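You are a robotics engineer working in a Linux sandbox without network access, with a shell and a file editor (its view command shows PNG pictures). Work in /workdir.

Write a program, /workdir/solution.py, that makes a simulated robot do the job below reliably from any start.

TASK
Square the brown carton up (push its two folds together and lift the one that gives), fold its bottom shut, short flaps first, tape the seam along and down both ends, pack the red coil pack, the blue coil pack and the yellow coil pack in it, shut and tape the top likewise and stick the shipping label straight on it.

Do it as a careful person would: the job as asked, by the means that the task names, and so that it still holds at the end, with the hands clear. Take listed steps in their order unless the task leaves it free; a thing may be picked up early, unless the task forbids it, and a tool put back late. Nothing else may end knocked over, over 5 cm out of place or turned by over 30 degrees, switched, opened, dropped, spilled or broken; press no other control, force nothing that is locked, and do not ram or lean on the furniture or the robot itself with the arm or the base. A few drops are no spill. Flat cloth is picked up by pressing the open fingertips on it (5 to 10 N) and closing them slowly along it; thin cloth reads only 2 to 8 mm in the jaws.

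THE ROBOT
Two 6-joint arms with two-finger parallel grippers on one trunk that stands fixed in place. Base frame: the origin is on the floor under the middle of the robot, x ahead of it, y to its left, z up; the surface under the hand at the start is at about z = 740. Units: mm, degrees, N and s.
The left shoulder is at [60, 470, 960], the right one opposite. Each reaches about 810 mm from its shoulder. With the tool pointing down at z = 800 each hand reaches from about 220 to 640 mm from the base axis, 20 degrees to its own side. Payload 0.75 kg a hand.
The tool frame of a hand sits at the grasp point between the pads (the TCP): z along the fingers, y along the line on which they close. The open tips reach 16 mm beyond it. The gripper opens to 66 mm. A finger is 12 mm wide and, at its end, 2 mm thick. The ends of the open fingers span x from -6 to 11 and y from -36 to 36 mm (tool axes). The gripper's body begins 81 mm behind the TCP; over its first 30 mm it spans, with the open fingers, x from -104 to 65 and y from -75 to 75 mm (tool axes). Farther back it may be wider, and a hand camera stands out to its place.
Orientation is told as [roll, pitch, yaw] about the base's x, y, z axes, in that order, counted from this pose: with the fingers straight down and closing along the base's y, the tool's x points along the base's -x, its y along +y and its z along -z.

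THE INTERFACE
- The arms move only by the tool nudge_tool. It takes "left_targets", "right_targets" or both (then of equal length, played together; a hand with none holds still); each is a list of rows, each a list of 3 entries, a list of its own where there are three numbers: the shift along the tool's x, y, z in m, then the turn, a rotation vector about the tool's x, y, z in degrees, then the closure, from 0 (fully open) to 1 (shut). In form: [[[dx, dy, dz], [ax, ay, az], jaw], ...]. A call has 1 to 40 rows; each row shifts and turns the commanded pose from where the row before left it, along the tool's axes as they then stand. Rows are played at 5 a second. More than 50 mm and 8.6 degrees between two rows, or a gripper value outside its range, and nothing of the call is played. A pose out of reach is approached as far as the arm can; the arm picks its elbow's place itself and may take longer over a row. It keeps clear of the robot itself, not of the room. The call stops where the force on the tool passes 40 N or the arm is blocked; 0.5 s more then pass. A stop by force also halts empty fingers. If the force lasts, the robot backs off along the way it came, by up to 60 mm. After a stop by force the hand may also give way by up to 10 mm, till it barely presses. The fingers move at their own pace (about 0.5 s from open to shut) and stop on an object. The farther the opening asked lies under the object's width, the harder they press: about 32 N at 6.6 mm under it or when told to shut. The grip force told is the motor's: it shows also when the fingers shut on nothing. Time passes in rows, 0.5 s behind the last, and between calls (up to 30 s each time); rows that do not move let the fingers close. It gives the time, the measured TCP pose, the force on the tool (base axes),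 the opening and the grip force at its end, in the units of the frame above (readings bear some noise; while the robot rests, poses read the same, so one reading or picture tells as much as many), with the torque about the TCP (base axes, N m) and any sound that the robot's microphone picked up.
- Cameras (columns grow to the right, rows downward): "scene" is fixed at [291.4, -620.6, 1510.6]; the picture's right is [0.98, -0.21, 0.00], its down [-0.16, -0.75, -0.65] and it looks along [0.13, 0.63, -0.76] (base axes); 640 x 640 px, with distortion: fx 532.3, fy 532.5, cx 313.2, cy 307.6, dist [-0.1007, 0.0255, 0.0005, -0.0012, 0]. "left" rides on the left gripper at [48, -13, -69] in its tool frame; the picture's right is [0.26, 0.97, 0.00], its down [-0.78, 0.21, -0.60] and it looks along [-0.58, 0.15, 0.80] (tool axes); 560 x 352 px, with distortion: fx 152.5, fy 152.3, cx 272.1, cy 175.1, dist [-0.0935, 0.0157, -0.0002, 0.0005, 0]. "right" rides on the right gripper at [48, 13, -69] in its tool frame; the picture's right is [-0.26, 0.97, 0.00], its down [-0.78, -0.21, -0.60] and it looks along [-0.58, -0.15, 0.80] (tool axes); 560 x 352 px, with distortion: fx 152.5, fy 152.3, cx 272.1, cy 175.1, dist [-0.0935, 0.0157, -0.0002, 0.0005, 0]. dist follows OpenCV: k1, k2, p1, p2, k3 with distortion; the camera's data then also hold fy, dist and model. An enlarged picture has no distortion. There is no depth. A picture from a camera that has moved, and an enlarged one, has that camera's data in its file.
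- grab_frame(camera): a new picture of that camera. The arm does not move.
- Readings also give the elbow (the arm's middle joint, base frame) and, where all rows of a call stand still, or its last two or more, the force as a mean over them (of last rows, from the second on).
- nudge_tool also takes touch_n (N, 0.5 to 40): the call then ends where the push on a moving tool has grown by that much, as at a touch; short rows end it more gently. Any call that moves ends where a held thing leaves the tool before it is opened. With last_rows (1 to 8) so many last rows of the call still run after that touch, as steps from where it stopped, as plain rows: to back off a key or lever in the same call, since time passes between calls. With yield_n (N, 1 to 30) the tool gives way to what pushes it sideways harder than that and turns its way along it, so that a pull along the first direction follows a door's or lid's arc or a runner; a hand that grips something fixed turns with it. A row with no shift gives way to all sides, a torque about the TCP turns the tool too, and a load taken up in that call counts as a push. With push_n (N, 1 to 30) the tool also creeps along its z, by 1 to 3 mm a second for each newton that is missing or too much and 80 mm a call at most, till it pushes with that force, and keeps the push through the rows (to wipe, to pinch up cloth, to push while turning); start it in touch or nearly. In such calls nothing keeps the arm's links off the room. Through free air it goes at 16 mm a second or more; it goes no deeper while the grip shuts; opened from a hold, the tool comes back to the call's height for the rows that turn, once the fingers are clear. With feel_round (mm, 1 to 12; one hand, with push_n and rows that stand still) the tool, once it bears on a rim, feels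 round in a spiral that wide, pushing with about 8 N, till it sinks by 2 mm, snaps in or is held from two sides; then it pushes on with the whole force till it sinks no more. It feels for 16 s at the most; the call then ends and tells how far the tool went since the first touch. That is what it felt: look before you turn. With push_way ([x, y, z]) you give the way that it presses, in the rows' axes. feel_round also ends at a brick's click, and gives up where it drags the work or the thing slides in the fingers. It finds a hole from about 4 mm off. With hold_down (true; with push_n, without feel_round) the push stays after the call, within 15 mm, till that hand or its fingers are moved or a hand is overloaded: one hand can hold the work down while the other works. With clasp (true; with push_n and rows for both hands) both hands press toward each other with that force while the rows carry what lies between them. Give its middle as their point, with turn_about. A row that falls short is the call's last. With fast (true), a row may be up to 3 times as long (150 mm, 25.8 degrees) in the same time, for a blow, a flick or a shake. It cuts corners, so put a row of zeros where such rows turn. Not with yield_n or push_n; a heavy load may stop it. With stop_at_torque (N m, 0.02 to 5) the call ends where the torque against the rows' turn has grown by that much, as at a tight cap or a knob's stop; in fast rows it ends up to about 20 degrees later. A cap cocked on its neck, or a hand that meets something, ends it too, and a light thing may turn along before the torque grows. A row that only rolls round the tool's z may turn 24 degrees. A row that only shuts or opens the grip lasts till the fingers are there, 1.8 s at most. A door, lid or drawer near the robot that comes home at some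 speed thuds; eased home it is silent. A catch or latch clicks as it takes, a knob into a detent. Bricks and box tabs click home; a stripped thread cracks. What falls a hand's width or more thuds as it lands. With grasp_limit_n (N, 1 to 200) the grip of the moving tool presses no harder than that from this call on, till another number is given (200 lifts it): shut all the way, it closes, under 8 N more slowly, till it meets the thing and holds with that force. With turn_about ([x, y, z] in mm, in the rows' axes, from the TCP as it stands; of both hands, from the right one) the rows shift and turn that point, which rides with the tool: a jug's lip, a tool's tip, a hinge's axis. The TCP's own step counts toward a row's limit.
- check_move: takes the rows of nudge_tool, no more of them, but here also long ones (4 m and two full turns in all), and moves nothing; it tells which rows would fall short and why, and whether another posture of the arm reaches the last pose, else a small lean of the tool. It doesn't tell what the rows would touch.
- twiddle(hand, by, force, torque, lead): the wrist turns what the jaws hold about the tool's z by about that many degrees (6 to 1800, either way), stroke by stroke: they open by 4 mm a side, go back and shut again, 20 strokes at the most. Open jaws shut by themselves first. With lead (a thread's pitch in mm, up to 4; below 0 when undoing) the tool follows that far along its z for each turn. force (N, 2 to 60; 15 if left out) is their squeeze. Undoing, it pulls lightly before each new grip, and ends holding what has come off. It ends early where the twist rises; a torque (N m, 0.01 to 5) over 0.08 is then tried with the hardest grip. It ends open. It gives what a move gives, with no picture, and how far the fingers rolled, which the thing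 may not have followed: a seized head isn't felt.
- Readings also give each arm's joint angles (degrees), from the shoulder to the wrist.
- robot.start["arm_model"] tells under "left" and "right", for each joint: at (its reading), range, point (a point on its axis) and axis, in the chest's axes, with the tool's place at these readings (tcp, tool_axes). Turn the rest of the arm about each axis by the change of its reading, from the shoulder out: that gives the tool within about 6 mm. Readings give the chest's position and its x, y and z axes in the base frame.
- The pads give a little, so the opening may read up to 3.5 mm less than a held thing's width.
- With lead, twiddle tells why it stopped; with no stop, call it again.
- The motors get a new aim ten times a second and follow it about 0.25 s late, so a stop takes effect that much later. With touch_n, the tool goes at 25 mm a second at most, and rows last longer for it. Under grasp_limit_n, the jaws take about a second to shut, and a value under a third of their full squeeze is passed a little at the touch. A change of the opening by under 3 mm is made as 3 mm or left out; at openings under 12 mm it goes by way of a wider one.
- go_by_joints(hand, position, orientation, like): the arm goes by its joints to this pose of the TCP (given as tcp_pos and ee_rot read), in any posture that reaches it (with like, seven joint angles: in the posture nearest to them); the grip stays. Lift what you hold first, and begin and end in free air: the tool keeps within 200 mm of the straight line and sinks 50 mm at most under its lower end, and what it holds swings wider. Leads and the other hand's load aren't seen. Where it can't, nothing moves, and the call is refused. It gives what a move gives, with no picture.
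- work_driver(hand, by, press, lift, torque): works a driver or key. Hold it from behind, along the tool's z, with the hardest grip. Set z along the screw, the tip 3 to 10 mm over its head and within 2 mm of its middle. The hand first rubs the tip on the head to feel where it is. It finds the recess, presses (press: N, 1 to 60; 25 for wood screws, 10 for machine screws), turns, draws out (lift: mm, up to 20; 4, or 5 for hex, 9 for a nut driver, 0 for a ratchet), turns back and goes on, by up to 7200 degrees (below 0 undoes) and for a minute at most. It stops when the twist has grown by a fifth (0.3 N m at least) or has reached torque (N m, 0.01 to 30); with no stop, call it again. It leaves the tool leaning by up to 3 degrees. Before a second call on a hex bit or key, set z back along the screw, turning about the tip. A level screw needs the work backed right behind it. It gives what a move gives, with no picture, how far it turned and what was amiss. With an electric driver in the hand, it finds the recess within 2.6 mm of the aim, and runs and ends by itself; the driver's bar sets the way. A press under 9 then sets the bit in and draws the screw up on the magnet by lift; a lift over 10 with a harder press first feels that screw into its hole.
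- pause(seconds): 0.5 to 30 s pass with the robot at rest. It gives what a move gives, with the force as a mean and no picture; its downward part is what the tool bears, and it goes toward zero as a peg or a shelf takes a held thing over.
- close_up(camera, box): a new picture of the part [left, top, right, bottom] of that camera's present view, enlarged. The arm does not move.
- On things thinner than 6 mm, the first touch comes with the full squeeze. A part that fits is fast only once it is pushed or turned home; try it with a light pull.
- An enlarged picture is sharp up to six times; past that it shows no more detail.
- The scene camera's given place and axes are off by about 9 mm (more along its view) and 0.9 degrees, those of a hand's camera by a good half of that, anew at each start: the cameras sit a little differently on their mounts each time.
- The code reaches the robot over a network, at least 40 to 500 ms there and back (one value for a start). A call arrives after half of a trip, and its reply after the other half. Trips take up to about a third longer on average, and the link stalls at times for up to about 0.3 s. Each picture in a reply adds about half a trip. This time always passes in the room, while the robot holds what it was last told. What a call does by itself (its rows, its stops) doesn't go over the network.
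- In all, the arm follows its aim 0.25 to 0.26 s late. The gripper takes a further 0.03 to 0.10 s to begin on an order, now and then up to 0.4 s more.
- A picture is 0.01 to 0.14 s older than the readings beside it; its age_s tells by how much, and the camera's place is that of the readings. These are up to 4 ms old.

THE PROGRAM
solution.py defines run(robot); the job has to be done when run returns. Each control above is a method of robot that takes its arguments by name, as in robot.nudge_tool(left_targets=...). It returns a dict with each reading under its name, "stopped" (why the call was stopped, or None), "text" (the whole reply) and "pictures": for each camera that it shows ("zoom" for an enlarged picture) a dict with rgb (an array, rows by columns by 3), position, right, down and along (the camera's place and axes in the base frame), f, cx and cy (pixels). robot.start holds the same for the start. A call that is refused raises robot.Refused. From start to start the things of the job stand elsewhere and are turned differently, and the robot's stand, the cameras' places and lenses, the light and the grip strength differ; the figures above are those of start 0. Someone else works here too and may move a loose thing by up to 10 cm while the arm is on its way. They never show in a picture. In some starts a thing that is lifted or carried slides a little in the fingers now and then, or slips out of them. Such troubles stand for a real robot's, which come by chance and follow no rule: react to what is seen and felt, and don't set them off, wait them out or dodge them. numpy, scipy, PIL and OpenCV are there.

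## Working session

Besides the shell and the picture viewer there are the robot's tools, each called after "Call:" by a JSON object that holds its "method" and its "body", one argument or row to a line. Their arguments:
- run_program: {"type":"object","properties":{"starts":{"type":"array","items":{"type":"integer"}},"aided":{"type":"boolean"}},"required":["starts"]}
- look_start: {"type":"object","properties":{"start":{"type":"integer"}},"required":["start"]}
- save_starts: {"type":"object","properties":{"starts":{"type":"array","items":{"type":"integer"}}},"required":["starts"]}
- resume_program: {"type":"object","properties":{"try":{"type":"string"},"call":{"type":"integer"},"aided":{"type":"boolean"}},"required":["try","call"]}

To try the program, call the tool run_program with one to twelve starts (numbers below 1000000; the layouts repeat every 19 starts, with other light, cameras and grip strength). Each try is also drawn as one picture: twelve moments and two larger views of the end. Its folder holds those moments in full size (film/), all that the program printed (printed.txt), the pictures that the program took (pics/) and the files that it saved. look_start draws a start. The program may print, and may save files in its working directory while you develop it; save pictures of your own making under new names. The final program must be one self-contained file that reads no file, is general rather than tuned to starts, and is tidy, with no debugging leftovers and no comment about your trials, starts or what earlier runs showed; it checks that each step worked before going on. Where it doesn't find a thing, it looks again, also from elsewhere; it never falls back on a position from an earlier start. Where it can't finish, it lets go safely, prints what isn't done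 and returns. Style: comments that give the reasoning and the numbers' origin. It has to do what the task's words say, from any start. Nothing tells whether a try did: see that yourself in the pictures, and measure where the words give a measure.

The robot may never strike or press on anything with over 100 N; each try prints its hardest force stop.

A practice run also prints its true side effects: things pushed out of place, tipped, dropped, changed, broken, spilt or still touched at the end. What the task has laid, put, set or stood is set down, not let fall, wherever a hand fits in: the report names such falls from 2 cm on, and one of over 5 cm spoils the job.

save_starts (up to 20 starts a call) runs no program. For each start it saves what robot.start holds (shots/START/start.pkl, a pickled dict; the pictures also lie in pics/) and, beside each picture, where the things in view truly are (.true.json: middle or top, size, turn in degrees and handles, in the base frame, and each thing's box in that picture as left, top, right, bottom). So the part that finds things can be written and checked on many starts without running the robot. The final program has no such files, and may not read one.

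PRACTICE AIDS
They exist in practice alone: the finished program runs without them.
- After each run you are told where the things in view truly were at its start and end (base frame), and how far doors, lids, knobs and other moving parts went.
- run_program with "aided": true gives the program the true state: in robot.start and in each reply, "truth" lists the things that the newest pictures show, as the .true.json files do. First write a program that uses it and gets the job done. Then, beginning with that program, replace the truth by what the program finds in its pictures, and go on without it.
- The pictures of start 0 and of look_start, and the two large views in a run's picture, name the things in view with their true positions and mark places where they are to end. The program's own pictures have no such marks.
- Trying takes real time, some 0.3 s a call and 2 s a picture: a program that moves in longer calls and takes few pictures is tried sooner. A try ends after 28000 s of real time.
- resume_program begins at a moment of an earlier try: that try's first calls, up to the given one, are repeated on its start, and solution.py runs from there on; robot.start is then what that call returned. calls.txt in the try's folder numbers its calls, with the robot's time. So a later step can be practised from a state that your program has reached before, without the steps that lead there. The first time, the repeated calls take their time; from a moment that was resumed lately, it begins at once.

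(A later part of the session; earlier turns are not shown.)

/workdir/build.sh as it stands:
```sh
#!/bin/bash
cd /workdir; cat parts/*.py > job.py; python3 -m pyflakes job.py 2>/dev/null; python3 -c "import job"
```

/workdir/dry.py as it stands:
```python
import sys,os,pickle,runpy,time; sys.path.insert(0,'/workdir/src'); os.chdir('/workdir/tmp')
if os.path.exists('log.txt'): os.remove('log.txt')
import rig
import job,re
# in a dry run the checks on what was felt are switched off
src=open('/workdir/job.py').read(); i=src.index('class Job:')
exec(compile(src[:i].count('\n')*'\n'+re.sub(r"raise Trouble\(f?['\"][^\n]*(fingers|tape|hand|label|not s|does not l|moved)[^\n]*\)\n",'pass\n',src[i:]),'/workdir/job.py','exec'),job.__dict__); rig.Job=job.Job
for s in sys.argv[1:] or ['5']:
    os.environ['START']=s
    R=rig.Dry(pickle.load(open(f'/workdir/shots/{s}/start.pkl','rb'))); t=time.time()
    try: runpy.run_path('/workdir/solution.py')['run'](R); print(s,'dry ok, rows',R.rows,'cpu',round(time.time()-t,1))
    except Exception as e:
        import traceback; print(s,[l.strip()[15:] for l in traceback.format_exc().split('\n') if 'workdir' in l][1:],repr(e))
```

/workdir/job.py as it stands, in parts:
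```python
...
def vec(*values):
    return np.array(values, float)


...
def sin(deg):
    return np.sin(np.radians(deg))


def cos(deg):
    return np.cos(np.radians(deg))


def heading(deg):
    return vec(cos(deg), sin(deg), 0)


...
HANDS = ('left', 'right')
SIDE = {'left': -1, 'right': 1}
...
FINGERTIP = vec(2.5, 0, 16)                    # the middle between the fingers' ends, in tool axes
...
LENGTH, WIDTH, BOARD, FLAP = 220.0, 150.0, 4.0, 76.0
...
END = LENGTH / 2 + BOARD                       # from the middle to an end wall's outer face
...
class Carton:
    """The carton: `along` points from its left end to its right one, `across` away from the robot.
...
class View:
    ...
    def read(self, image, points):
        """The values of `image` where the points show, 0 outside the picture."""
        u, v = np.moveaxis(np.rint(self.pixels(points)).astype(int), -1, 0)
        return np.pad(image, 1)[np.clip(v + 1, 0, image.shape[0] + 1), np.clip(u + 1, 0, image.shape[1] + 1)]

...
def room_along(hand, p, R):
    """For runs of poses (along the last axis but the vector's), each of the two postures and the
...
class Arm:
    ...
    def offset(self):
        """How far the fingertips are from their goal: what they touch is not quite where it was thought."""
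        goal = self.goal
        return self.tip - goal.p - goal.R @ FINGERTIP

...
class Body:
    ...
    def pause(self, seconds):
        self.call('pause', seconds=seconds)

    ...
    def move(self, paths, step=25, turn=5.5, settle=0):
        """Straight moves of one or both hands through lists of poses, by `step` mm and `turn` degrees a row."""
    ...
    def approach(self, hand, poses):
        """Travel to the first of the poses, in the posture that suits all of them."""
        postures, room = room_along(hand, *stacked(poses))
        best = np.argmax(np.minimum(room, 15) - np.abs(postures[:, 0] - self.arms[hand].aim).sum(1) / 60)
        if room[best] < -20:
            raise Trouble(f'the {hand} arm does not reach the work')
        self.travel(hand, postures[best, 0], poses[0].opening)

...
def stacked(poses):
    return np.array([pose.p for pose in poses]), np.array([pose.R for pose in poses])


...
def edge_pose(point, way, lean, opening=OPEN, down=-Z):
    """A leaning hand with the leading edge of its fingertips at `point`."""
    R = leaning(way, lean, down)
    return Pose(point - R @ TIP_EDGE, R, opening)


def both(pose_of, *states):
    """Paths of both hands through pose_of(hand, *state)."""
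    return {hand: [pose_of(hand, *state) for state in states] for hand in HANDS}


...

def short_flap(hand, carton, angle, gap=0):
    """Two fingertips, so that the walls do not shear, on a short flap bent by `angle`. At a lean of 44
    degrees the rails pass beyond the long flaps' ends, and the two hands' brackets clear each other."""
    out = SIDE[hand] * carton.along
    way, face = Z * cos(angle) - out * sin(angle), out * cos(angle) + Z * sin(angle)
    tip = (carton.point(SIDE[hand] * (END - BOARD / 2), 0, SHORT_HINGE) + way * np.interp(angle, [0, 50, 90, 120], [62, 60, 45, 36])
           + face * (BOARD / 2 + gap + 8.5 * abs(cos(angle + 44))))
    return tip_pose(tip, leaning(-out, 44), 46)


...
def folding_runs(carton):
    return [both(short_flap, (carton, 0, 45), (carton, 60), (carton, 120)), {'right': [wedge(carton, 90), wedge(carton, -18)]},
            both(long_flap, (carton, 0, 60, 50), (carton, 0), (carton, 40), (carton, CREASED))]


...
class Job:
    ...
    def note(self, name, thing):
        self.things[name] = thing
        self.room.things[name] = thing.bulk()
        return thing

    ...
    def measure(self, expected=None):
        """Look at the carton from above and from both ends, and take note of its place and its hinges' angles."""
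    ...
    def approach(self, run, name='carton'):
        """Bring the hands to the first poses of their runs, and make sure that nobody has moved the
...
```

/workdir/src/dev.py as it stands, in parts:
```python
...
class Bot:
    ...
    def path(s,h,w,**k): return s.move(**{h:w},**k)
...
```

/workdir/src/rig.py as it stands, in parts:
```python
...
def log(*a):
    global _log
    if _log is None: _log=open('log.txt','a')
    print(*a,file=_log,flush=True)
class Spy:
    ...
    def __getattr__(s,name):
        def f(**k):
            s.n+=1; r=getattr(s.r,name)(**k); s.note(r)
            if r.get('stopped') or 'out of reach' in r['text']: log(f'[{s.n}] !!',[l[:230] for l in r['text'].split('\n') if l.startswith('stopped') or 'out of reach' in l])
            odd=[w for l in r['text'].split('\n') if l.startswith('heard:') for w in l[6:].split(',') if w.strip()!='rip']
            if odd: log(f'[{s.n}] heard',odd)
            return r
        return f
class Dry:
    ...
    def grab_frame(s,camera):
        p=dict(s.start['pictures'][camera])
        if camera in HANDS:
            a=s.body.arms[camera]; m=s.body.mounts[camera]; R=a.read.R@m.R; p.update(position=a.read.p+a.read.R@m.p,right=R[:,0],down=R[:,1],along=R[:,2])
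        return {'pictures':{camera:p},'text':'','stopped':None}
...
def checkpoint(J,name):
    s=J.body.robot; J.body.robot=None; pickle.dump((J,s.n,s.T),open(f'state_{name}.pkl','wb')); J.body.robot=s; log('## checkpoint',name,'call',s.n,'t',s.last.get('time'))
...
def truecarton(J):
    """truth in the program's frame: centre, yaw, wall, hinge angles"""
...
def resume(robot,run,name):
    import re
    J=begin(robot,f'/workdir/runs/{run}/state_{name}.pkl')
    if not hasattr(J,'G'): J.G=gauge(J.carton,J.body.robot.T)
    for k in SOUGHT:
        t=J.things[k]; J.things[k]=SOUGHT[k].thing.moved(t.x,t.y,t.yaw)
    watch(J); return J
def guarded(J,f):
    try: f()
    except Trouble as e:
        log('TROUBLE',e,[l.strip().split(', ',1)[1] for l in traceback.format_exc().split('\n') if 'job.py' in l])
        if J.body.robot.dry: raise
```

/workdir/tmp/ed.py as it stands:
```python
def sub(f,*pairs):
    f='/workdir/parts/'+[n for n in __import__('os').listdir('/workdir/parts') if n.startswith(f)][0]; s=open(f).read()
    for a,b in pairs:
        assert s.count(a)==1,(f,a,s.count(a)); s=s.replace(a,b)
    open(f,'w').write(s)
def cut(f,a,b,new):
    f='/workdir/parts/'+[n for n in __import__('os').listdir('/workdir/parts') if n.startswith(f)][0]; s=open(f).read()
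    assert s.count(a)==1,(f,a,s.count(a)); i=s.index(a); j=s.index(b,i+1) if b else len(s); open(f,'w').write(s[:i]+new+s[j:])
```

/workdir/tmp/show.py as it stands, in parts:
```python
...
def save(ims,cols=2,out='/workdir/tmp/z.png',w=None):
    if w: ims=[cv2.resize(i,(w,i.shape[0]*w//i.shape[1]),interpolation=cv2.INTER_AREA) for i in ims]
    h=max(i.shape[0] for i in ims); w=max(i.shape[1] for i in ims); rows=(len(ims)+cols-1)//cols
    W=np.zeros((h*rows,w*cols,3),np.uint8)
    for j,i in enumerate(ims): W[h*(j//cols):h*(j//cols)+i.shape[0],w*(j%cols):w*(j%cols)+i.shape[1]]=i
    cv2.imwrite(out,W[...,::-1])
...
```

Call:
{"method": "resume_program", "body": {
  "try": "071_start14",
  "call": 110,
  "aided": true
}}

```text
start 14: the program ran to its end; ended at 271 s after 13 calls; force stops 1, the hardest at 40 N; side effects: order carton left bottom is still touched; order carton right bottom is still touched; picture: runs/072_start14/film.png
truly, at the start (base frame, mm): brown carton middle [472.0, -173.0, 742.0], turned -104.0 degrees; red coil pack middle [475.0, 210.0, 766.0], turned -95.0 degrees; brown carton inside top [429.0, -163.0, 818.0], turned -104.0 degrees; blue coil pack middle [465.0, 123.0, 766.0], turned -97.0 degrees; yellow coil pack middle [455.0, 35.0, 766.0], turned -94.0 degrees; shipping label middle [683.0, -325.0, 815.0], turned -75.0 degrees; brown carton back bottom flap middle [351.0, -298.0, 751.0], turned to 0.0 degrees (shut 90.0, open 0.0); brown carton front bottom flap middle [386.0, -152.0, 742.0], turned to 0.0 degrees (shut 90.0, open 0.0); brown carton left bottom flap middle [398.0, -119.0, 748.0], turned to 0.0 degrees (shut 90.0, open 0.0); brown carton back wall middle [437.0, -319.0, 751.0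], turned to 178.0 degrees (shut 90.0, open 0.0); brown carton left wall middle [481.0, -139.0, 748.0], turned to 2.0 degrees (shut 90.0, open 0.0); grey pack tray middle [465.0, 123.0, 747.0], turned -96.0 degrees; brown carton back top flap middle [523.0, -340.0, 751.0], turned to 0.0 degrees (shut 90.0, open 0.0); brown carton front top flap middle [559.0, -194.0, 742.0], turned to 0.0 degrees (shut 90.0, open 0.0); brown carton left top flap middle [563.0, -159.0, 748.0], turned to 0.0 degrees (shut 90.0, open 0.0); label feeder middle [708.0, -318.0, 777.0], turned -75.0 degrees
truly, at the end (base frame, mm): brown carton middle [332.0, -143.0, 866.0], turned -81.0 degrees; red coil pack middle [475.0, 210.0, 766.0], turned -95.0 degrees; blue coil pack middle [465.0, 123.0, 766.0], turned -97.0 degrees; yellow coil pack middle [456.0, 39.0, 766.0], turned -95.0 degrees; shipping label middle [683.0, -325.0, 815.0], turned -75.0 degrees; brown carton right bottom flap middle [423.0, -211.0, 925.0], turned to 71.3 degrees (shut 90.0, open 0.0); brown carton left bottom flap middle [395.0, -61.0, 927.0], turned to 68.7 degrees (shut 90.0, open 0.0); brown carton left wall middle [392.0, -26.0, 866.0], turned to 85.8 degrees (shut 90.0, open 0.0); brown carton right wall middle [426.0, -247.0, 866.0], turned to 85.8 degrees (shut 90.0, open 0.0); brown carton back bottom flap middle [489.0, -129.0, 955.0], turned to -5.4 degrees (shut 90.0, open 0.0); brown carton front bottom flap middle [329.0, -143.0, 955.0], turned to -4.5 degrees (shut 90.0, open 0.0); brown carton back wall middle [486.0, -130.0, 866.0], turned to 94.2 degrees (shut 90.0, open 0.0); brown carton left top flap middle [392.0, -27.0, 781.0], turned to 1.3 degrees (shut 90.0, open 0.0); brown carton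 right top flap middle [426.0, -247.0, 781.0], turned to -0.0 degrees (shut 90.0, open 0.0); brown carton back top flap middle [482.0, -130.0, 778.0], turned to 4.6 degrees (shut 90.0, open 0.0); brown carton front top flap middle [330.0, -143.0, 778.0], turned to -3.3 degrees (shut 90.0, open 0.0)
truly, parts that move: brown carton back bottom flap turns from 90 (shut) to 0 (open) degrees: 0 at the start, -5.4 to 0.3 on the way, -5.4 at the end; brown carton front bottom flap turns from 90 (shut) to 0 (open) degrees: 0 at the start, -4.5 to 0.3 on the way, -4.5 at the end; brown carton left bottom flap turns from 90 (shut) to 0 (open) degrees: 0 at the start, 0 to 68.8 on the way, 68.7 at the end; brown carton back wall turns from 90 (shut) to 0 (open) degrees: 178 at the start, 45 to 178 on the way, 94.2 at the end; brown carton left wall turns from 90 (shut) to 0 (open) degrees: 2 at the start, 2 to 135 on the way, 85.8 at the end; brown carton back top flap turns from 90 (shut) to 0 (open) degrees: 0 at the start, 0 to 4.6 on the way, 4.6 at the end; brown carton front top flap turns from 90 (shut) to 0 (open) degrees: 0 at the start, -3.3 to 1.5 on the way, -3.3 at the end; brown carton left top flap turns from 90 (shut) to 0 (open) degrees: 0 at the start, 0 to 1.4 on the way, 1.3 at the end
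```

```bash
cd /workdir && cat $(ls -d runs/* | tail -1)/log.txt | cut -c1-250
```

```text
[116] seen (396.2,-144.2) -88.1 w81 f[ 2 -2  0  0] 0.97 d [0. 1.] true [ 396.1 -145.8  866. ] -87.8 lb0 rb0 Fb0 bb0 lt1 rt0 Ft2 lw82
[123] !! ['stopped in row 19 (right hand): the force on the tool passed its limit at 40 N (the readings are from after the stop); the commanded pose is now the measured one']
TROUBLE stopped in row 19 (right hand): the force on the tool passed its limit at 40 N (the readings are from after the stop); the commanded pose is now the measured one ['line 1558, in crease', 'line 945, in move', 'line 927, in play', 'line 894, in
```

```bash
cd /workdir && python3 - <<'E'
from PIL import Image
im=Image.open('runs/072_start14/film.png'); w,h=im.size; im.crop((0,600,w,h)).save('tmp/z.png')
E
tail -n 3 runs/072_start14/calls.txt | cut -c1-400; python3 - <<'E'
import sys; sys.path.insert(0,'/workdir/src')
from rig import *
c=Carton(396,-144,-88,False)
for h in HANDS:
    q,r=room_along(h,*stacked([short_flap(h,c,a) for a in (0,60,70,120)])); print(h,q[r.argmax()],r)
E
```

```text
121 265.2 s grab_frame
122 266.6 s nudge_tool
123 271.1 s nudge_tool
left [[ 46.6  25.9  78.   38.7  47.2 -60.9]
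 [ 50.7  36.2  66.3  35.9  45.9 -55.5]
 [ 50.7  36.8  67.   36.6  44.9 -56.5]
 [ 49.9  37.   73.1  41.3  40.5 -63.1]] [25.1 25.1]
right [[   9.5    3.3  111.1   48.1   67.6 -102.6]
 [  18.2    7.9  111.6   51.5   58.5 -101.3]
 [  18.3    8.7  112.3   52.3   57.5 -102.7]
 [  16.6   11.7  115.4   55.1   55.  -109.6]] [50.  37.4]
```

View /workdir/tmp/z.png

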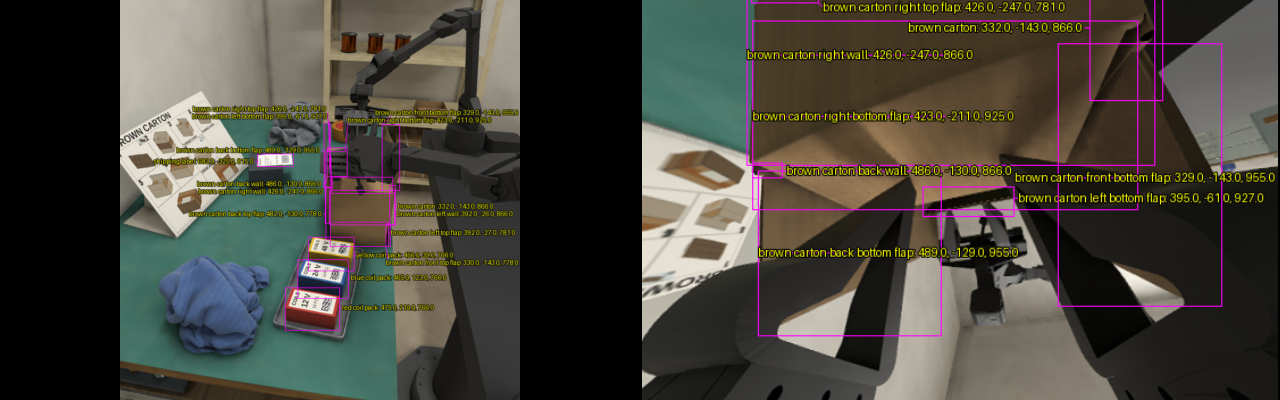

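```bash
cd /workdir && cat >> src/rig.py <<'E'
def feel(J,tag='',hands=HANDS,truth=True):
    s=J.body.robot; F={h:vec(*s.last.get(h+'_ft_force',(0,0,0))).round().astype(int) for h in hands}
    if truth and not s.dry: s.grab_frame(camera='scene')
    log(f'[{s.n}]',tag,*[f'{h[0]} F{F[h]} off{J.body.arms[h].offset.round().astype(int)} w{J.body.arms[h].width:.1f}' for h in hands],truecarton(J) if truth else '')
E
python3 - <<'E'
s=open('/workdir/src/rig.py').read()
s=s.replace("            s.n+=1; r=getattr(s.r,name)(**k); s.note(r)\n","            s.n+=1; r=getattr(s.r,name)(**k); s.note(r)\n            if 'left_ft_force' in r and not s.dry:\n                f=[np.linalg.norm(r[h+'_ft_force']) for h in HANDS]\n                if max(f)>30: log(f'[{s.n}] force',vec(*f).round(),[x.name+str(x.lineno) for x in traceback.extract_stack() if x.filename.endswith('job.py')][:2])\n")
open('/workdir/src/rig.py','w').write(s)
E
cat > solution.py <<'E'
import sys; sys.path.insert(0,'/workdir/src')
from rig import *
def run(robot):
    J=resume(robot,'071_start14','bottomup'); body=J.body
    def steps():
        carton=J.measure(); J.approach(folding_runs(carton)[0]); body.move(both(short_flap, (carton, 0, 8)), step=15); feel(J,'free'); checkpoint(J,'pre')
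        a0=0
        for a in (20,40,55,70,80,90,100,110,120):
            for hand, arm in body.arms.items(): arm.push = ((-SIDE[hand] * carton.along * cos(a) - Z * sin(a)) * (2 if a<100 else 5), FINGERTIP)
            body.move(both(short_flap, *((carton, angle) for angle in np.linspace(a0, a, 4))), step=8, settle=1); a0=a; feel(J,a)
        body.pause(8); feel(J,'held')
    guarded(J,steps)
E
python3 dry.py 14
```

```text
14 dry ok, rows 105 cpu 0.3
```

Call:
{"method": "resume_program", "body": {
  "try": "071_start14",
  "call": 110,
  "aided": true
}}

```text
start 14: the program ran to its end; ended at 284 s after 30 calls; force stops 1, the hardest at 40 N; side effects: order carton left bottom is still touched; order carton right bottom is still touched; picture: runs/073_start14/film.png
truly, at the start (base frame, mm): brown carton middle [472.0, -173.0, 742.0], turned -104.0 degrees; red coil pack middle [475.0, 210.0, 766.0], turned -95.0 degrees; brown carton inside top [429.0, -163.0, 818.0], turned -104.0 degrees; blue coil pack middle [465.0, 123.0, 766.0], turned -97.0 degrees; yellow coil pack middle [455.0, 35.0, 766.0], turned -94.0 degrees; shipping label middle [683.0, -325.0, 815.0], turned -75.0 degrees; brown carton back bottom flap middle [351.0, -298.0, 751.0], turned to 0.0 degrees (shut 90.0, open 0.0); brown carton front bottom flap middle [386.0, -152.0, 742.0], turned to 0.0 degrees (shut 90.0, open 0.0); brown carton left bottom flap middle [398.0, -119.0, 748.0], turned to 0.0 degrees (shut 90.0, open 0.0); brown carton back wall middle [437.0, -319.0, 751.0], turned to 178.0 degrees (shut 90.0, open 0.0); brown carton left wall middle [481.0, -139.0, 748.0], turned to 2.0 degrees (shut 90.0, open 0.0); grey pack tray middle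 [465.0, 123.0, 747.0], turned -96.0 degrees; brown carton back top flap middle [523.0, -340.0, 751.0], turned to 0.0 degrees (shut 90.0, open 0.0); brown carton front top flap middle [559.0, -194.0, 742.0], turned to 0.0 degrees (shut 90.0, open 0.0); brown carton left top flap middle [563.0, -159.0, 748.0], turned to 0.0 degrees (shut 90.0, open 0.0); label feeder middle [708.0, -318.0, 777.0], turned -75.0 degrees
truly, at the end (base frame, mm): brown carton middle [326.0, -143.0, 866.0], turned -81.0 degrees; red coil pack middle [475.0, 210.0, 766.0], turned -95.0 degrees; blue coil pack middle [465.0, 123.0, 766.0], turned -97.0 degrees; yellow coil pack middle [456.0, 39.0, 766.0], turned -95.0 degrees; shipping label middle [683.0, -325.0, 815.0], turned -75.0 degrees; brown carton right bottom flap middle [417.0, -211.0, 925.0], turned to 72.5 degrees (shut 90.0, open 0.0); brown carton left bottom flap middle [389.0, -62.0, 927.0], turned to 69.4 degrees (shut 90.0, open 0.0); brown carton left wall middle [386.0, -26.0, 866.0], turned to 86.0 degrees (shut 90.0, open 0.0); brown carton right wall middle [420.0, -247.0, 866.0], turned to 86.0 degrees (shut 90.0, open 0.0); brown carton front bottom flap middle [324.0, -144.0, 955.0], turned to -4.2 degrees (shut 90.0, open 0.0); brown carton back bottom flap middle [483.0, -129.0, 955.0], turned to -5.4 degrees (shut 90.0, open 0.0); brown carton back wall middle [480.0, -130.0, 866.0], turned to 94.0 degrees (shut 90.0, open 0.0); brown carton left top flap middle [386.0, -27.0, 782.0], turned to 1.2 degrees (shut 90.0, open 0.0); brown carton right top flap middle [420.0, -247.0, 782.0], turned to -0.0 degrees (shut 90.0, open 0.0); brown carton front top flap middle [326.0, -143.0, 778.0], turned to -0.4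 degrees (shut 90.0, open 0.0); brown carton back top flap middle [478.0, -130.0, 778.0], turned to 2.0 degrees (shut 90.0, open 0.0)
truly, parts that move: brown carton back bottom flap turns from 90 (shut) to 0 (open) degrees: 0 at the start, -14.8 to 0.3 on the way, -5.4 at the end; brown carton front bottom flap turns from 90 (shut) to 0 (open) degrees: 0 at the start, -13 to 0.3 on the way, -4.2 at the end; brown carton left bottom flap turns from 90 (shut) to 0 (open) degrees: 0 at the start, 0 to 69.5 on the way, 69.4 at the end; brown carton back wall turns from 90 (shut) to 0 (open) degrees: 178 at the start, 94 to 178 on the way, 94 at the end; brown carton left wall turns from 90 (shut) to 0 (open) degrees: 2 at the start, 2 to 86 on the way, 86 at the end; brown carton back top flap turns from 90 (shut) to 0 (open) degrees: 0 at the start, 0 to 2 on the way, 2 at the end; brown carton front top flap turns from 90 (shut) to 0 (open) degrees: 0 at the start, -0.4 to 1.5 on the way, -0.4 at the end; brown carton left top flap turns from 90 (shut) to 0 (open) degrees: 0 at the start, 0 to 1.3 on the way, 1.2 at the end
```

```bash
cd /workdir && cat $(ls -d runs/* | tail -1)/log.txt | cut -c1-250
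```

```text
[116] seen (396.1,-144.2) -88.2 w81 f[ 2 -2  0  0] 0.97 d [-0.  1.] true [ 396.1 -145.8  866. ] -87.8 lb0 rb0 Fb0 bb0 lt1 rt0 Ft2 lw82
[123] free l F[-11  11  -2] off[2 0 2] w46.0 r F[-10  -3   0] off[ 0 -1 -1] w45.8 true [ 396.1 -145.8  866. ] -87.8 rb0 lb0 bb0 Fb0 rt0 lt1 bt0 Ft2 lw82
## checkpoint pre call 123 t None
[125] 20 l F[-10  17  -1] off[3 3 1] w46.0 r F[-8 -6  3] off[ 2 -2  0] w45.8 true [ 394.6 -146.8  866. ] -80.4 rb18 lb17 bb0 Fb0 rt0 lt1 bt0 Ft1 lw82
[127] 40 l F[-10  16   2] off[4 3 0] w46.0 r F[-2 -8  5] off[ 3 -2  1] w45.8 true [ 395.6 -146.8  866. ] -80.4 rb38 lb38 bb-3 Fb-3 rt0 lt1 bt0 Ft1 lw82
[129] 55 l F[-7 12  7] off[4 2 3] w46.1 r F[ 2 -6 11] off[ 3 -1  3] w45.5 true [ 395.1 -146.8  866. ] -80.6 rb52 lb50 bb-6 Fb-6 rt0 lt1 bt0 Ft1 lw82
[131] 70 l F[ 0  3 13] off[ 4  0 11] w45.8 r F[ 2 -2 16] off[2 1 9] w45.8 true [ 395.1 -146.8  866. ] -80.6 rb60 lb57 bb-9 Fb-8 rt0 lt1 bt0 Ft1 lw83
[133] 80 l F[ 6 -4 17] off[ 4 -2 16] w45.8 r F[ 5  0 21] off[ 2  4 12] w45.8 true [ 395.1 -146.8  866. ] -80.6 rb66 lb61 bb-12 Fb-9 rt0 lt1 bt0 Ft1 lw83
[135] 90 l F[ 11 -10  19] off[ 4 -4 20] w45.6 r F[-2  1 23] off[ 2  6 18] w45.9 true [ 395.1 -146.3  866. ] -80.6 rb67 lb64 bb-12 Fb-10 rt0 lt1 bt0 Ft1 lw83
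[136] force [30. 33.] ['move945', 'play927']
[137] 100 l F[ 11 -13  26] off[ 4 -5 22] w45.8 r F[-9  4 31] off[ 2  9 22] w46.0 true [ 395.1 -146.3  866. ] -80.6 rb70 lb68 bb-14 Fb-12 rt0 lt1 bt0 Ft1 lw83
[138] force [35. 37.] ['move945', 'play927']
[139] 110 l F[ 13 -18  27] off[ 4 -6 26] w45.8 r F[-4  8 36] off[ 2 12 26] w46.1 true [ 395.1 -146.3  866. ] -80.6 rb71 lb70 bb-15 Fb-13 lt1 rt0 bt0 Ft1 lw83
[140] !! ['stopped in row 5 (right hand): the force on the tool passed its limit at 40 N (the readings are from after the stop); the commanded pose is now the measured one']
TROUBLE stopped in row 5 (right hand): the force on the tool passed its limit at 40 N (the readings are from after the stop); the commanded pose is now the measured one ['line 945, in move', 'line 927, in play', 'line 894, in call']
```

```bash
cd /workdir && grep -h -i "held\|released\|turned\|short\|wedge\|far 6\|near 7" runs/029_start5/log.txt runs/034_start5/log.txt runs/041_start5/log.txt runs/042_start5/log.txt | cut -c1-200; grep -h "" runs/028_start5/log.txt | tail -22 | cut -c1-160;  grep -h "aim" runs/029_start5/log.txt | cut -c1-160
```

```text
[14] held carton [419.0, -143.0, 742.0] -84.0 0 wall 135 bottom LRFB [0, None, 0, 0] top LRFB [0, 0, 1, 0]
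[16] released carton [419.0, -143.0, 742.0] -84.0 0 wall 86 bottom LRFB [0, None, 0, 0] top LRFB [0, 0, 1, 0]
[27] turned carton [305.0, -118.0, 891.0] -92.0 86 wall 95 bottom LRFB [0, 0, 0, 0] top LRFB [0, 0, 1, 0]
[34] short 45 carton [309.0, -115.0, 866.0] -92.0 90 wall 94 bottom LRFB [55, 44, -1, -2] top LRFB [0, 0, 1, 1]
[35] short 90 carton [305.0, -115.0, 866.0] -93.0 90 wall 92 bottom LRFB [124, 112, -1, -1] top LRFB [0, 0, 1, -2]
[34] short 20 carton [308.0, -112.0, 866.0] -93.0 90 wall 92 bottom LRFB [19, 16, 0, 0] top LRFB [0, 0, 1, 0]
[36] released after 15 carton [308.0, -112.0, 866.0] -93.0 90 wall 92 bottom LRFB [9, 6, 0, 0] top LRFB [0, 0, 2, 0]
[37] short 40 carton [308.0, -112.0, 866.0] -93.0 90 wall 92 bottom LRFB [44, 37, 0, 0] top LRFB [0, 0, 2, 0]
[39] released after 15 carton [308.0, -112.0, 866.0] -93.0 90 wall 92 bottom LRFB [25, 21, 0, 0] top LRFB [0, 0, 2, 0]
[40] short 65 carton [311.0, -114.0, 866.0] -93.0 90 wall 92 bottom LRFB [73, 65, 0, 0] top LRFB [0, 0, 1, 0]
[42] released after 15 carton [309.0, -114.0, 866.0] -93.0 90 wall 92 bottom LRFB [44, 39, 0, 0] top LRFB [0, 0, 2, 0]
[43] short 90 carton [311.0, -115.0, 866.0] -93.0 90 wall 92 bottom LRFB [96, 86, 0, 0] top LRFB [0, 0, 1, 0]
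[45] released after 2 carton [310.0, -115.0, 866.0] -93.0 90 wall 92 bottom LRFB [54, 48, 0, 0] top LRFB [0, 0, 1, 0]
[46] short 90 carton [311.0, -116.0, 866.0] -93.0 90 wall 92 bottom LRFB [98, 87, 0, -1] top LRFB [0, 0, 1, 0]
[48] released after 15 carton [311.0, -116.0, 866.0] -93.0 90 wall 92 bottom LRFB [62, 53, 0, -1] top LRFB [0, 0, 2, 0]
[49] short 120 carton [310.0, -115.0, 867.0] -93.0 90 wall 92 bottom LRFB [127, 126, 0, -1] top LRFB [0, 0, 2, 0]
[51] released after 5 carton [310.0, -115.0, 866.0] -93.0 90 wall 92 bottom LRFB [75, 74, 0, -1] top LRFB [0, 0, 2, 0]
[52] short 120 carton [311.0, -115.0, 867.0] -93.0 90 wall 92 bottom LRFB [126, 126, 0, -1] top LRFB [0, 0, 2, 0]
[54] released after 30 carton [310.0, -115.0, 866.0] -92.0 90 wall 91 bottom LRFB [76, 76, 0, -1] top LRFB [0, 0, 2, 0]
[55] released carton [310.0, -115.0, 866.0] -92.0 90 wall 91 bottom LRFB [76, 76, 0, -1] top LRFB [0, 0, 2, 0]
[61] wedge 0 carton [310.0, -115.0, 866.0] -92.0 90 wall 91 bottom LRFB [84, 84, 0, -1] top LRFB [0, 0, 2, 0]
[62] wedge -10 carton [310.0, -114.0, 866.0] -93.0 90 wall 91 bottom LRFB [94, 94, 0, -1] top LRFB [0, 0, 2, 0]
[63] wedge -18 carton [310.0, -114.0, 866.0] -93.0 90 wall 91 bottom LRFB [101, 101, 0, -1] top LRFB [0, 0, 2, 0]
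[70] far 60 carton [310.0, -115.0, 868.0] -92.0 90 wall 90 bottom LRFB [105, 106, 0, 55] top LRFB [0, 0, 3, -1]
[73] wedge out carton [311.0, -115.0, 867.0] -91.0 90 wall 89 bottom LRFB [87, 88, -1, 61] top LRFB [0, 0, 4, -2]
[79] near 75 carton [309.0, -116.0, 866.0] -91.0 90 wall 90 bottom LRFB [89, 89, 66, 80] top LRFB [0, 0, 5, -2]
[84] released carton [310.0, -116.0, 866.0] -91.0 90 wall 90 bottom LRFB [86, 87, 37, 46] top LRFB [0, 0, 5, 0]
resumed /workdir/runs/027_start5/state_110.pkl 15
[16] held carton [418.0, -137.0, 742.0] -83.0 0 wall 110 bottom LRFB [0, 0, 0, 0] top LRFB [0, 0, 1, 0]
[16]  r [ 418.4 -196.4  900.2] err [-3.   5.7 -1.6] [-0.1  0.2 -0.1] F [-3.  1. 17.] w 65.5 q [ 41.  28.  83.  -9.  77. -52.]
[17] held carton [419.0, -138.0, 742.0] -83.0 0 wall 110 bottom LRFB [0, 0, 0, 0] top LRFB [0, 0, 1, 0]
[17]  r [ 418.6 -196.1  899.7] err [-2.8  6.  -2.1] [-0.1  0.2 -0.1] F [-3.  3. 17.] w 65.5 q [ 41.  28.  82.  -9.  77. -52.]
[18]  carton [420.0, -138.0, 742.0] -83.0 0 wall 70 bottom LRFB [0, 0, 0, 0] top LRFB [0, 0, 1, 0]
[18]  r [ 434.6 -303.6  898.7] err [-1.1  0.9 -1.2] [0.1 0.6 0.1] F [13.  5. -1.] w 66.0 q [ 20.  15. 102.   9.  62. -80.]
[19] released carton [419.0, -138.0, 742.0] -83.0 0 wall 61 bottom LRFB [0, 0, 0, 0] top LRFB [0, 1, 1, 0]
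[20]  r [ 428.7 -303.9  885.4] err [ -7.    0.6 -14.6] [ 0.   2.2 -0.4] F [-3. -2. -6.] w 66.0 q [ 20.  17. 103.  10.  61. -80.]
[20] aim 70 carton [420.0, -138.0, 742.0] -83.0 0 wall 72 bottom LRFB [0, 0, 0, 0] top LRFB [0, 1, 1, 0]
[21]  r [ 418.6 -199.3  885.7] err [ -5.8  -2.2 -16.1] [-1.4  1.8 -0.1] F [-12. -10.   2.] w 66.0 q [ 41.  30.  82.  -9.  77. -52.]
[21] aim 110 carton [420.0, -136.0, 742.0] -82.0 0 wall 112 bottom LRFB [0, 0, 0, 0] top LRFB [0, 1, 1, 0]
[22]  r [ 417.8 -156.4  862. ] err [ -1.7  -6.9 -14. ] [-1.9  1.  -0.2] F [-11. -15.   1.] w 66.0 q [ 48.  41.  68. -16.  87. -45.]
[22] aim 130 carton [423.0, -134.0, 742.0] -82.0 0 wall 131 bottom LRFB [0, 0, 0, 0] top LRFB [0, 1, 1, 0]
[23]  r [ 420.8 -133.7  850.3] err [  4.3 -11.9   3.2] [-1.9  0.4  0.1] F [-16. -24.  16.] w 66.0 q [ 50.  49.  57. -18.  94. -44.]
[23] aim 145 carton [422.0, -117.0, 742.0] -83.0 0 wall 135 bottom LRFB [0, 0, 0, 0] top LRFB [0, 1, 1, 0]
[26]  carton [421.0, -114.0, 742.0] -84.0 0 wall 87 bottom LRFB [0, 0, 0, 0] top LRFB [0, 1, 1, 0]
[26]  r [ 433.6 -303.4  898.5] err [-2.1  1.1 -1.5] [ 0.3  0.5 -0.1] F [14.  5. -2.] w 66.0 q [ 20.  15. 102.   9.  61. -80.]
[27] released carton [421.0, -114.0, 742.0] -84.0 0 wall 87 bottom LRFB [0, 0, 0, 0] top LRFB [0, 1, 1, 0]
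[5] aim 12 carton [417.0, -139.0, 742.0] -84.0 0 wall 9 bottom LRFB [0, None, 0, 0] top LRFB [0, 0, 0, 0]
[6] aim 30 carton [417.0, -140.0, 742.0] -84.0 0 wall 27 bottom LRFB [0, None, 0, 0] top LRFB [0, 0, 0, 0]
[7] aim 50 carton [416.0, -138.0, 743.0] -84.0 1 wall 46 bottom LRFB [0, None, 0, 0] top LRFB [0, 0, 0, 0]
[8] aim 72 carton [417.0, -138.0, 744.0] -84.0 1 wall 68 bottom LRFB [0, None, 0, 0] top LRFB [0, 0, 0, 0]
[10] aim 90 carton [417.0, -137.0, 742.0] -84.0 0 wall 86 bottom LRFB [0, None, 0, 0] top LRFB [0, 0, 0, 0]
[11] aim 110 carton [417.0, -137.0, 742.0] -83.0 0 wall 109 bottom LRFB [0, None, 0, 0] top LRFB [0, 0, 0, 0]
[12] aim 126 carton [417.0, -137.0, 742.0] -83.0 0 wall 127 bottom LRFB [0, None, 0, 0] top LRFB [0, 0, 0, 0]
[13] aim 136 carton [417.0, -145.0, 742.0] -84.0 0 wall 135 bottom LRFB [0, None, 0, 0] top LRFB [0, 0, 1, 0]
```

```bash
cd /workdir
cat > tmp/e7.py <<'E'
import sys; sys.path.insert(0,'/workdir/tmp')
from ed import *
sub('70',('''def short_flap(hand''','''def corner_cradle(hand, carton, gap=0, up=0):
    """Fingers 40 mm apart astride the near left or the far right corner, which reaches 20 mm in between them."""
    outward = SIDE[hand] * heading(carton.yaw + carton.wall / 2)
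    corner = carton.centre + SIDE[hand] * (carton.along * END + heading(carton.yaw + carton.wall) * (WIDTH / 2 + BOARD))
    return edge_pose(corner + outward * (gap - 20) + Z * up, -outward, 38, 40)


def short_flap(hand'''))
E
python3 tmp/e7.py; ./build.sh; cat > solution.py <<'E'
import sys; sys.path.insert(0,'/workdir/src')
from rig import *
def run(robot):
    J=resume(robot,'073_start14','pre'); body=J.body
    def steps():
        carton=J.carton
        body.move(both(short_flap, (carton, 0, 45)))
        J.approach(both(corner_cradle,(carton,45,60),(carton,30),(carton,)))
        body.move(both(corner_cradle,(carton,30))); 
        for w in (82,92,98):
            c=replace(carton,wall=w); body.move(both(corner_cradle,(c,)),step=5,settle=2); feel(J,w)
            body.move(both(corner_cradle,(c,25)),step=3,settle=2); feel(J,'off')
        body.pause(10); feel(J,'later')
        body.move(both(corner_cradle,(c,45,60))); carton=J.measure(replace(carton,wall=90))
        J.approach(folding_runs(carton)[0]); body.move(both(short_flap, (carton, 0, 8)), step=15); feel(J,'free'); checkpoint(J,'pre')
        a0=0
        for a in (40,70,90,105,120):
            for hand, arm in body.arms.items(): arm.push = ((-SIDE[hand] * carton.along * cos(a) - Z * sin(a)) * (2 if a<60 else 5), FINGERTIP)
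            body.move(both(short_flap, *((carton, angle) for angle in np.linspace(a0, a, 4))), step=8, settle=1); a0=a; feel(J,a)
        body.pause(8); feel(J,'held')
    guarded(J,steps)
E
python3 dry.py 14
```

```text
14 dry ok, rows 223 cpu 0.8
```

Call:
{"method": "resume_program", "body": {
  "try": "073_start14",
  "call": 123,
  "aided": true
}}

```text
start 14: the program ran to its end; ended at 354 s after 49 calls; force stops 0; side effects: order carton left bottom is still touched; order carton right bottom is still touched; picture: runs/074_start14/film.png
truly, at the start (base frame, mm): brown carton middle [472.0, -173.0, 742.0], turned -104.0 degrees; red coil pack middle [475.0, 210.0, 766.0], turned -95.0 degrees; brown carton inside top [429.0, -163.0, 818.0], turned -104.0 degrees; blue coil pack middle [465.0, 123.0, 766.0], turned -97.0 degrees; yellow coil pack middle [455.0, 35.0, 766.0], turned -94.0 degrees; shipping label middle [683.0, -325.0, 815.0], turned -75.0 degrees; brown carton back bottom flap middle [351.0, -298.0, 751.0], turned to 0.0 degrees (shut 90.0, open 0.0); brown carton front bottom flap middle [386.0, -152.0, 742.0], turned to 0.0 degrees (shut 90.0, open 0.0); brown carton left bottom flap middle [398.0, -119.0, 748.0], turned to 0.0 degrees (shut 90.0, open 0.0); brown carton back wall middle [437.0, -319.0, 751.0], turned to 178.0 degrees (shut 90.0, open 0.0); brown carton left wall middle [481.0, -139.0, 748.0], turned to 2.0 degrees (shut 90.0, open 0.0); grey pack tray middle [465.0, 123.0, 747.0], turned -96.0 degrees; brown carton back top flap middle [523.0, -340.0, 751.0], turned to 0.0 degrees (shut 90.0, open 0.0); brown carton front top flap middle [559.0, -194.0, 742.0], turned to 0.0 degrees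 (shut 90.0, open 0.0); brown carton left top flap middle [563.0, -159.0, 748.0], turned to 0.0 degrees (shut 90.0, open 0.0); label feeder middle [708.0, -318.0, 777.0], turned -75.0 degrees
truly, at the end (base frame, mm): brown carton middle [323.0, -139.0, 866.0], turned -91.0 degrees; red coil pack middle [475.0, 210.0, 766.0], turned -95.0 degrees; brown carton inside top [400.0, -140.0, 911.0], turned -91.0 degrees; blue coil pack middle [465.0, 123.0, 766.0], turned -97.0 degrees; yellow coil pack middle [456.0, 39.0, 766.0], turned -95.0 degrees; shipping label middle [683.0, -325.0, 815.0], turned -75.0 degrees; brown carton left bottom flap middle [402.0, -57.0, 890.0], turned to 126.8 degrees (shut 90.0, open 0.0); brown carton right bottom flap middle [397.0, -220.0, 891.0], turned to 126.4 degrees (shut 90.0, open 0.0); brown carton left wall middle [402.0, -27.0, 866.0], turned to 91.2 degrees (shut 90.0, open 0.0); brown carton right wall middle [398.0, -250.0, 866.0], turned to 91.2 degrees (shut 90.0, open 0.0); brown carton back wall middle [477.0, -139.0, 866.0], turned to 88.8 degrees (shut 90.0, open 0.0); brown carton front bottom flap middle [323.0, -139.0, 955.0], turned to 0.3 degrees (shut 90.0, open 0.0); brown carton back bottom flap middle [476.0, -139.0, 955.0], turned to 0.3 degrees (shut 90.0, open 0.0); brown carton left top flap middle [402.0, -28.0, 781.0], turned to 1.3 degrees (shut 90.0, open 0.0); brown carton right top flap middle [397.0, -250.0, 781.0], turned to -0.0 degrees (shut 90.0, open 0.0); brown carton front top flap middle [325.0, -139.0, 778.0], turned to 3.3 degrees (shut 90.0, open 0.0)
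truly, parts that move: brown carton back bottom flap turns from 90 (shut) to 0 (open) degrees: 0 at the start, 0 to 0.3 on the way, 0.3 at the end; brown carton front bottom flap turns from 90 (shut) to 0 (open) degrees: 0 at the start, 0 to 0.3 on the way, 0.3 at the end; brown carton left bottom flap turns from 90 (shut) to 0 (open) degrees: 0 at the start, 0 to 127.6 on the way, 126.8 at the end; brown carton back wall turns from 90 (shut) to 0 (open) degrees: 178 at the start, 79.5 to 178 on the way, 88.8 at the end; brown carton left wall turns from 90 (shut) to 0 (open) degrees: 2 at the start, 2 to 100.5 on the way, 91.2 at the end; brown carton back top flap turns from 90 (shut) to 0 (open) degrees: 0 at the start, -1.9 to 0.2 on the way, -1.9 at the end; brown carton front top flap turns from 90 (shut) to 0 (open) degrees: 0 at the start, 0 to 3.3 on the way, 3.3 at the end; brown carton left top flap turns from 90 (shut) to 0 (open) degrees: 0 at the start, 0 to 1.3 on the way, 1.3 at the end
```

```bash
cd /workdir && cat $(ls -d runs/* | tail -1)/log.txt | cut -c1-250
```

```text
[134] 82 l F[-5 12  0] off[0 1 1] w40.0 r F[18  2 -2] off[1 0 0] w39.6 true [ 396.1 -145.8  866. ] -87.8 lb0 rb0 bb0 Fb0 lt1 rt0 bt0 Ft2 lw82
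[136] off l F[  6 -14  -5] off[ 0  1 -1] w40.0 r F[-16  -2   0] off[1 0 0] w39.6 true [ 396.1 -145.8  866. ] -87.8 lb0 rb0 bb0 Fb0 lt1 rt0 Ft2 bt0 lw82
[138] 92 l F[-6 13  3] off[0 0 1] w40.2 r F[-4 -2  0] off[ 2 -3 -2] w39.8 true [ 395.6 -147.3  866. ] -89.1 lb0 rb0 Fb0 bb0 lt1 rt0 bt0 Ft1 lw91
[140] off l F[  6 -13  -5] off[0 0 0] w40.0 r F[-17  -3   0] off[ 2 -1  0] w39.6 true [ 396.1 -146.8  866. ] -88.8 lb0 rb0 bb0 Fb0 lt1 rt0 bt0 Ft1 lw91
[142] 98 l F[-6 14  2] off[ 0 -1  1] w40.0 r F[12  2 -4] off[ 2 -2  1] w39.8 true [ 396.6 -146.8  866. ] -90.6 lb0 rb0 bb0 Fb0 lt1 rt0 Ft1 lw100
[144] off l F[  5 -14  -4] off[ 0  0 -1] w40.0 r F[-17  -4   1] off[ 1 -1  0] w39.6 true [ 396.6 -146.8  866. ] -90.6 lb0 rb0 bb0 Fb0 lt1 rt0 bt0 lw100
[146] later l F[ 3 -8 -4] off[-1  0  1] w40.0 r F[-7 -1  1] off[ 2 -2  0] w39.6 true [ 396.6 -146.8  866. ] -90.6 lb0 rb0 bb0 Fb0 lt1 rt0 bt0 lw100
[153] seen (398.1,-146.3) -91.2 w101 f[ 1 -1  0  1] 0.98 d [ 2. -2.] true [ 396.6 -146.8  866. ] -90.6 lb0 rb0 Fb0 bb0 lt1 rt0 Ft1 lw100
[160] free l F[-12  11  -2] off[0 0 0] w46.0 r F[-10  -2  -1] off[ 2 -2  1] w45.8 true [ 396.6 -146.8  866. ] -90.6 lb0 rb0 bb0 Fb0 lt1 rt0 bt0 Ft1 lw100
## checkpoint pre call 160 t None
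[162] 40 l F[-9 17  0] off[ 4  3 -3] w46.0 r F[-9 -8  3] off[ 2 -3 -1] w45.8 true [ 396.6 -147.8  866. ] -92.7 lb40 rb39 bb0 Fb0 lt1 rt0 bt0 Ft1 lw92
[164] 70 l F[ 4 -3  8] off[ -2   1 -14] w46.1 r F[2 1 8] off[-1  1 -6] w45.8 true [ 394.1 -147.8  866. ] -92.4 lb86 rb76 bb0 Fb0 lt1 rt0 bt-2 Ft3 lw92
[166] 90 l F[-8  9  4] off[ -5   2 -23] w46.0 r F[1 0 7] off[-2 -1 -7] w45.8 true [ 395.6 -147.8  866. ] -92.7 lb118 rb98 Fb0 bb0 lt1 rt0 Ft2 bt-1 lw92
[168] 105 l F[ 3 -6  7] off[ -4   2 -21] w46.0 r F[1 2 7] off[-2 -1 -7] w45.8 true [ 395.6 -147.8  866. ] -92.7 lb128 rb113 Fb0 bb0 lt1 rt0 Ft2 bt-1 lw92
[170] 120 l F[ 13 -24   4] off[ -5  -3 -12] w46.0 r F[ 2  5 10] off[-2  1 -7] w45.8 true [ 395.6 -146.8  866.5] -91.6 lb127 rb126 Fb0 bb0 lt1 rt0 Ft3 bt-2 lw91
[172] held l F[  8 -16   3] off[ -6  -3 -12] w46.0 r F[ 0  5 10] off[-2  0 -7] w45.8 true [ 395.1 -146.8  866. ] -91.4 lb127 rb126 Fb0 bb0 lt1 rt0 Ft3 bt-2 lw91
```

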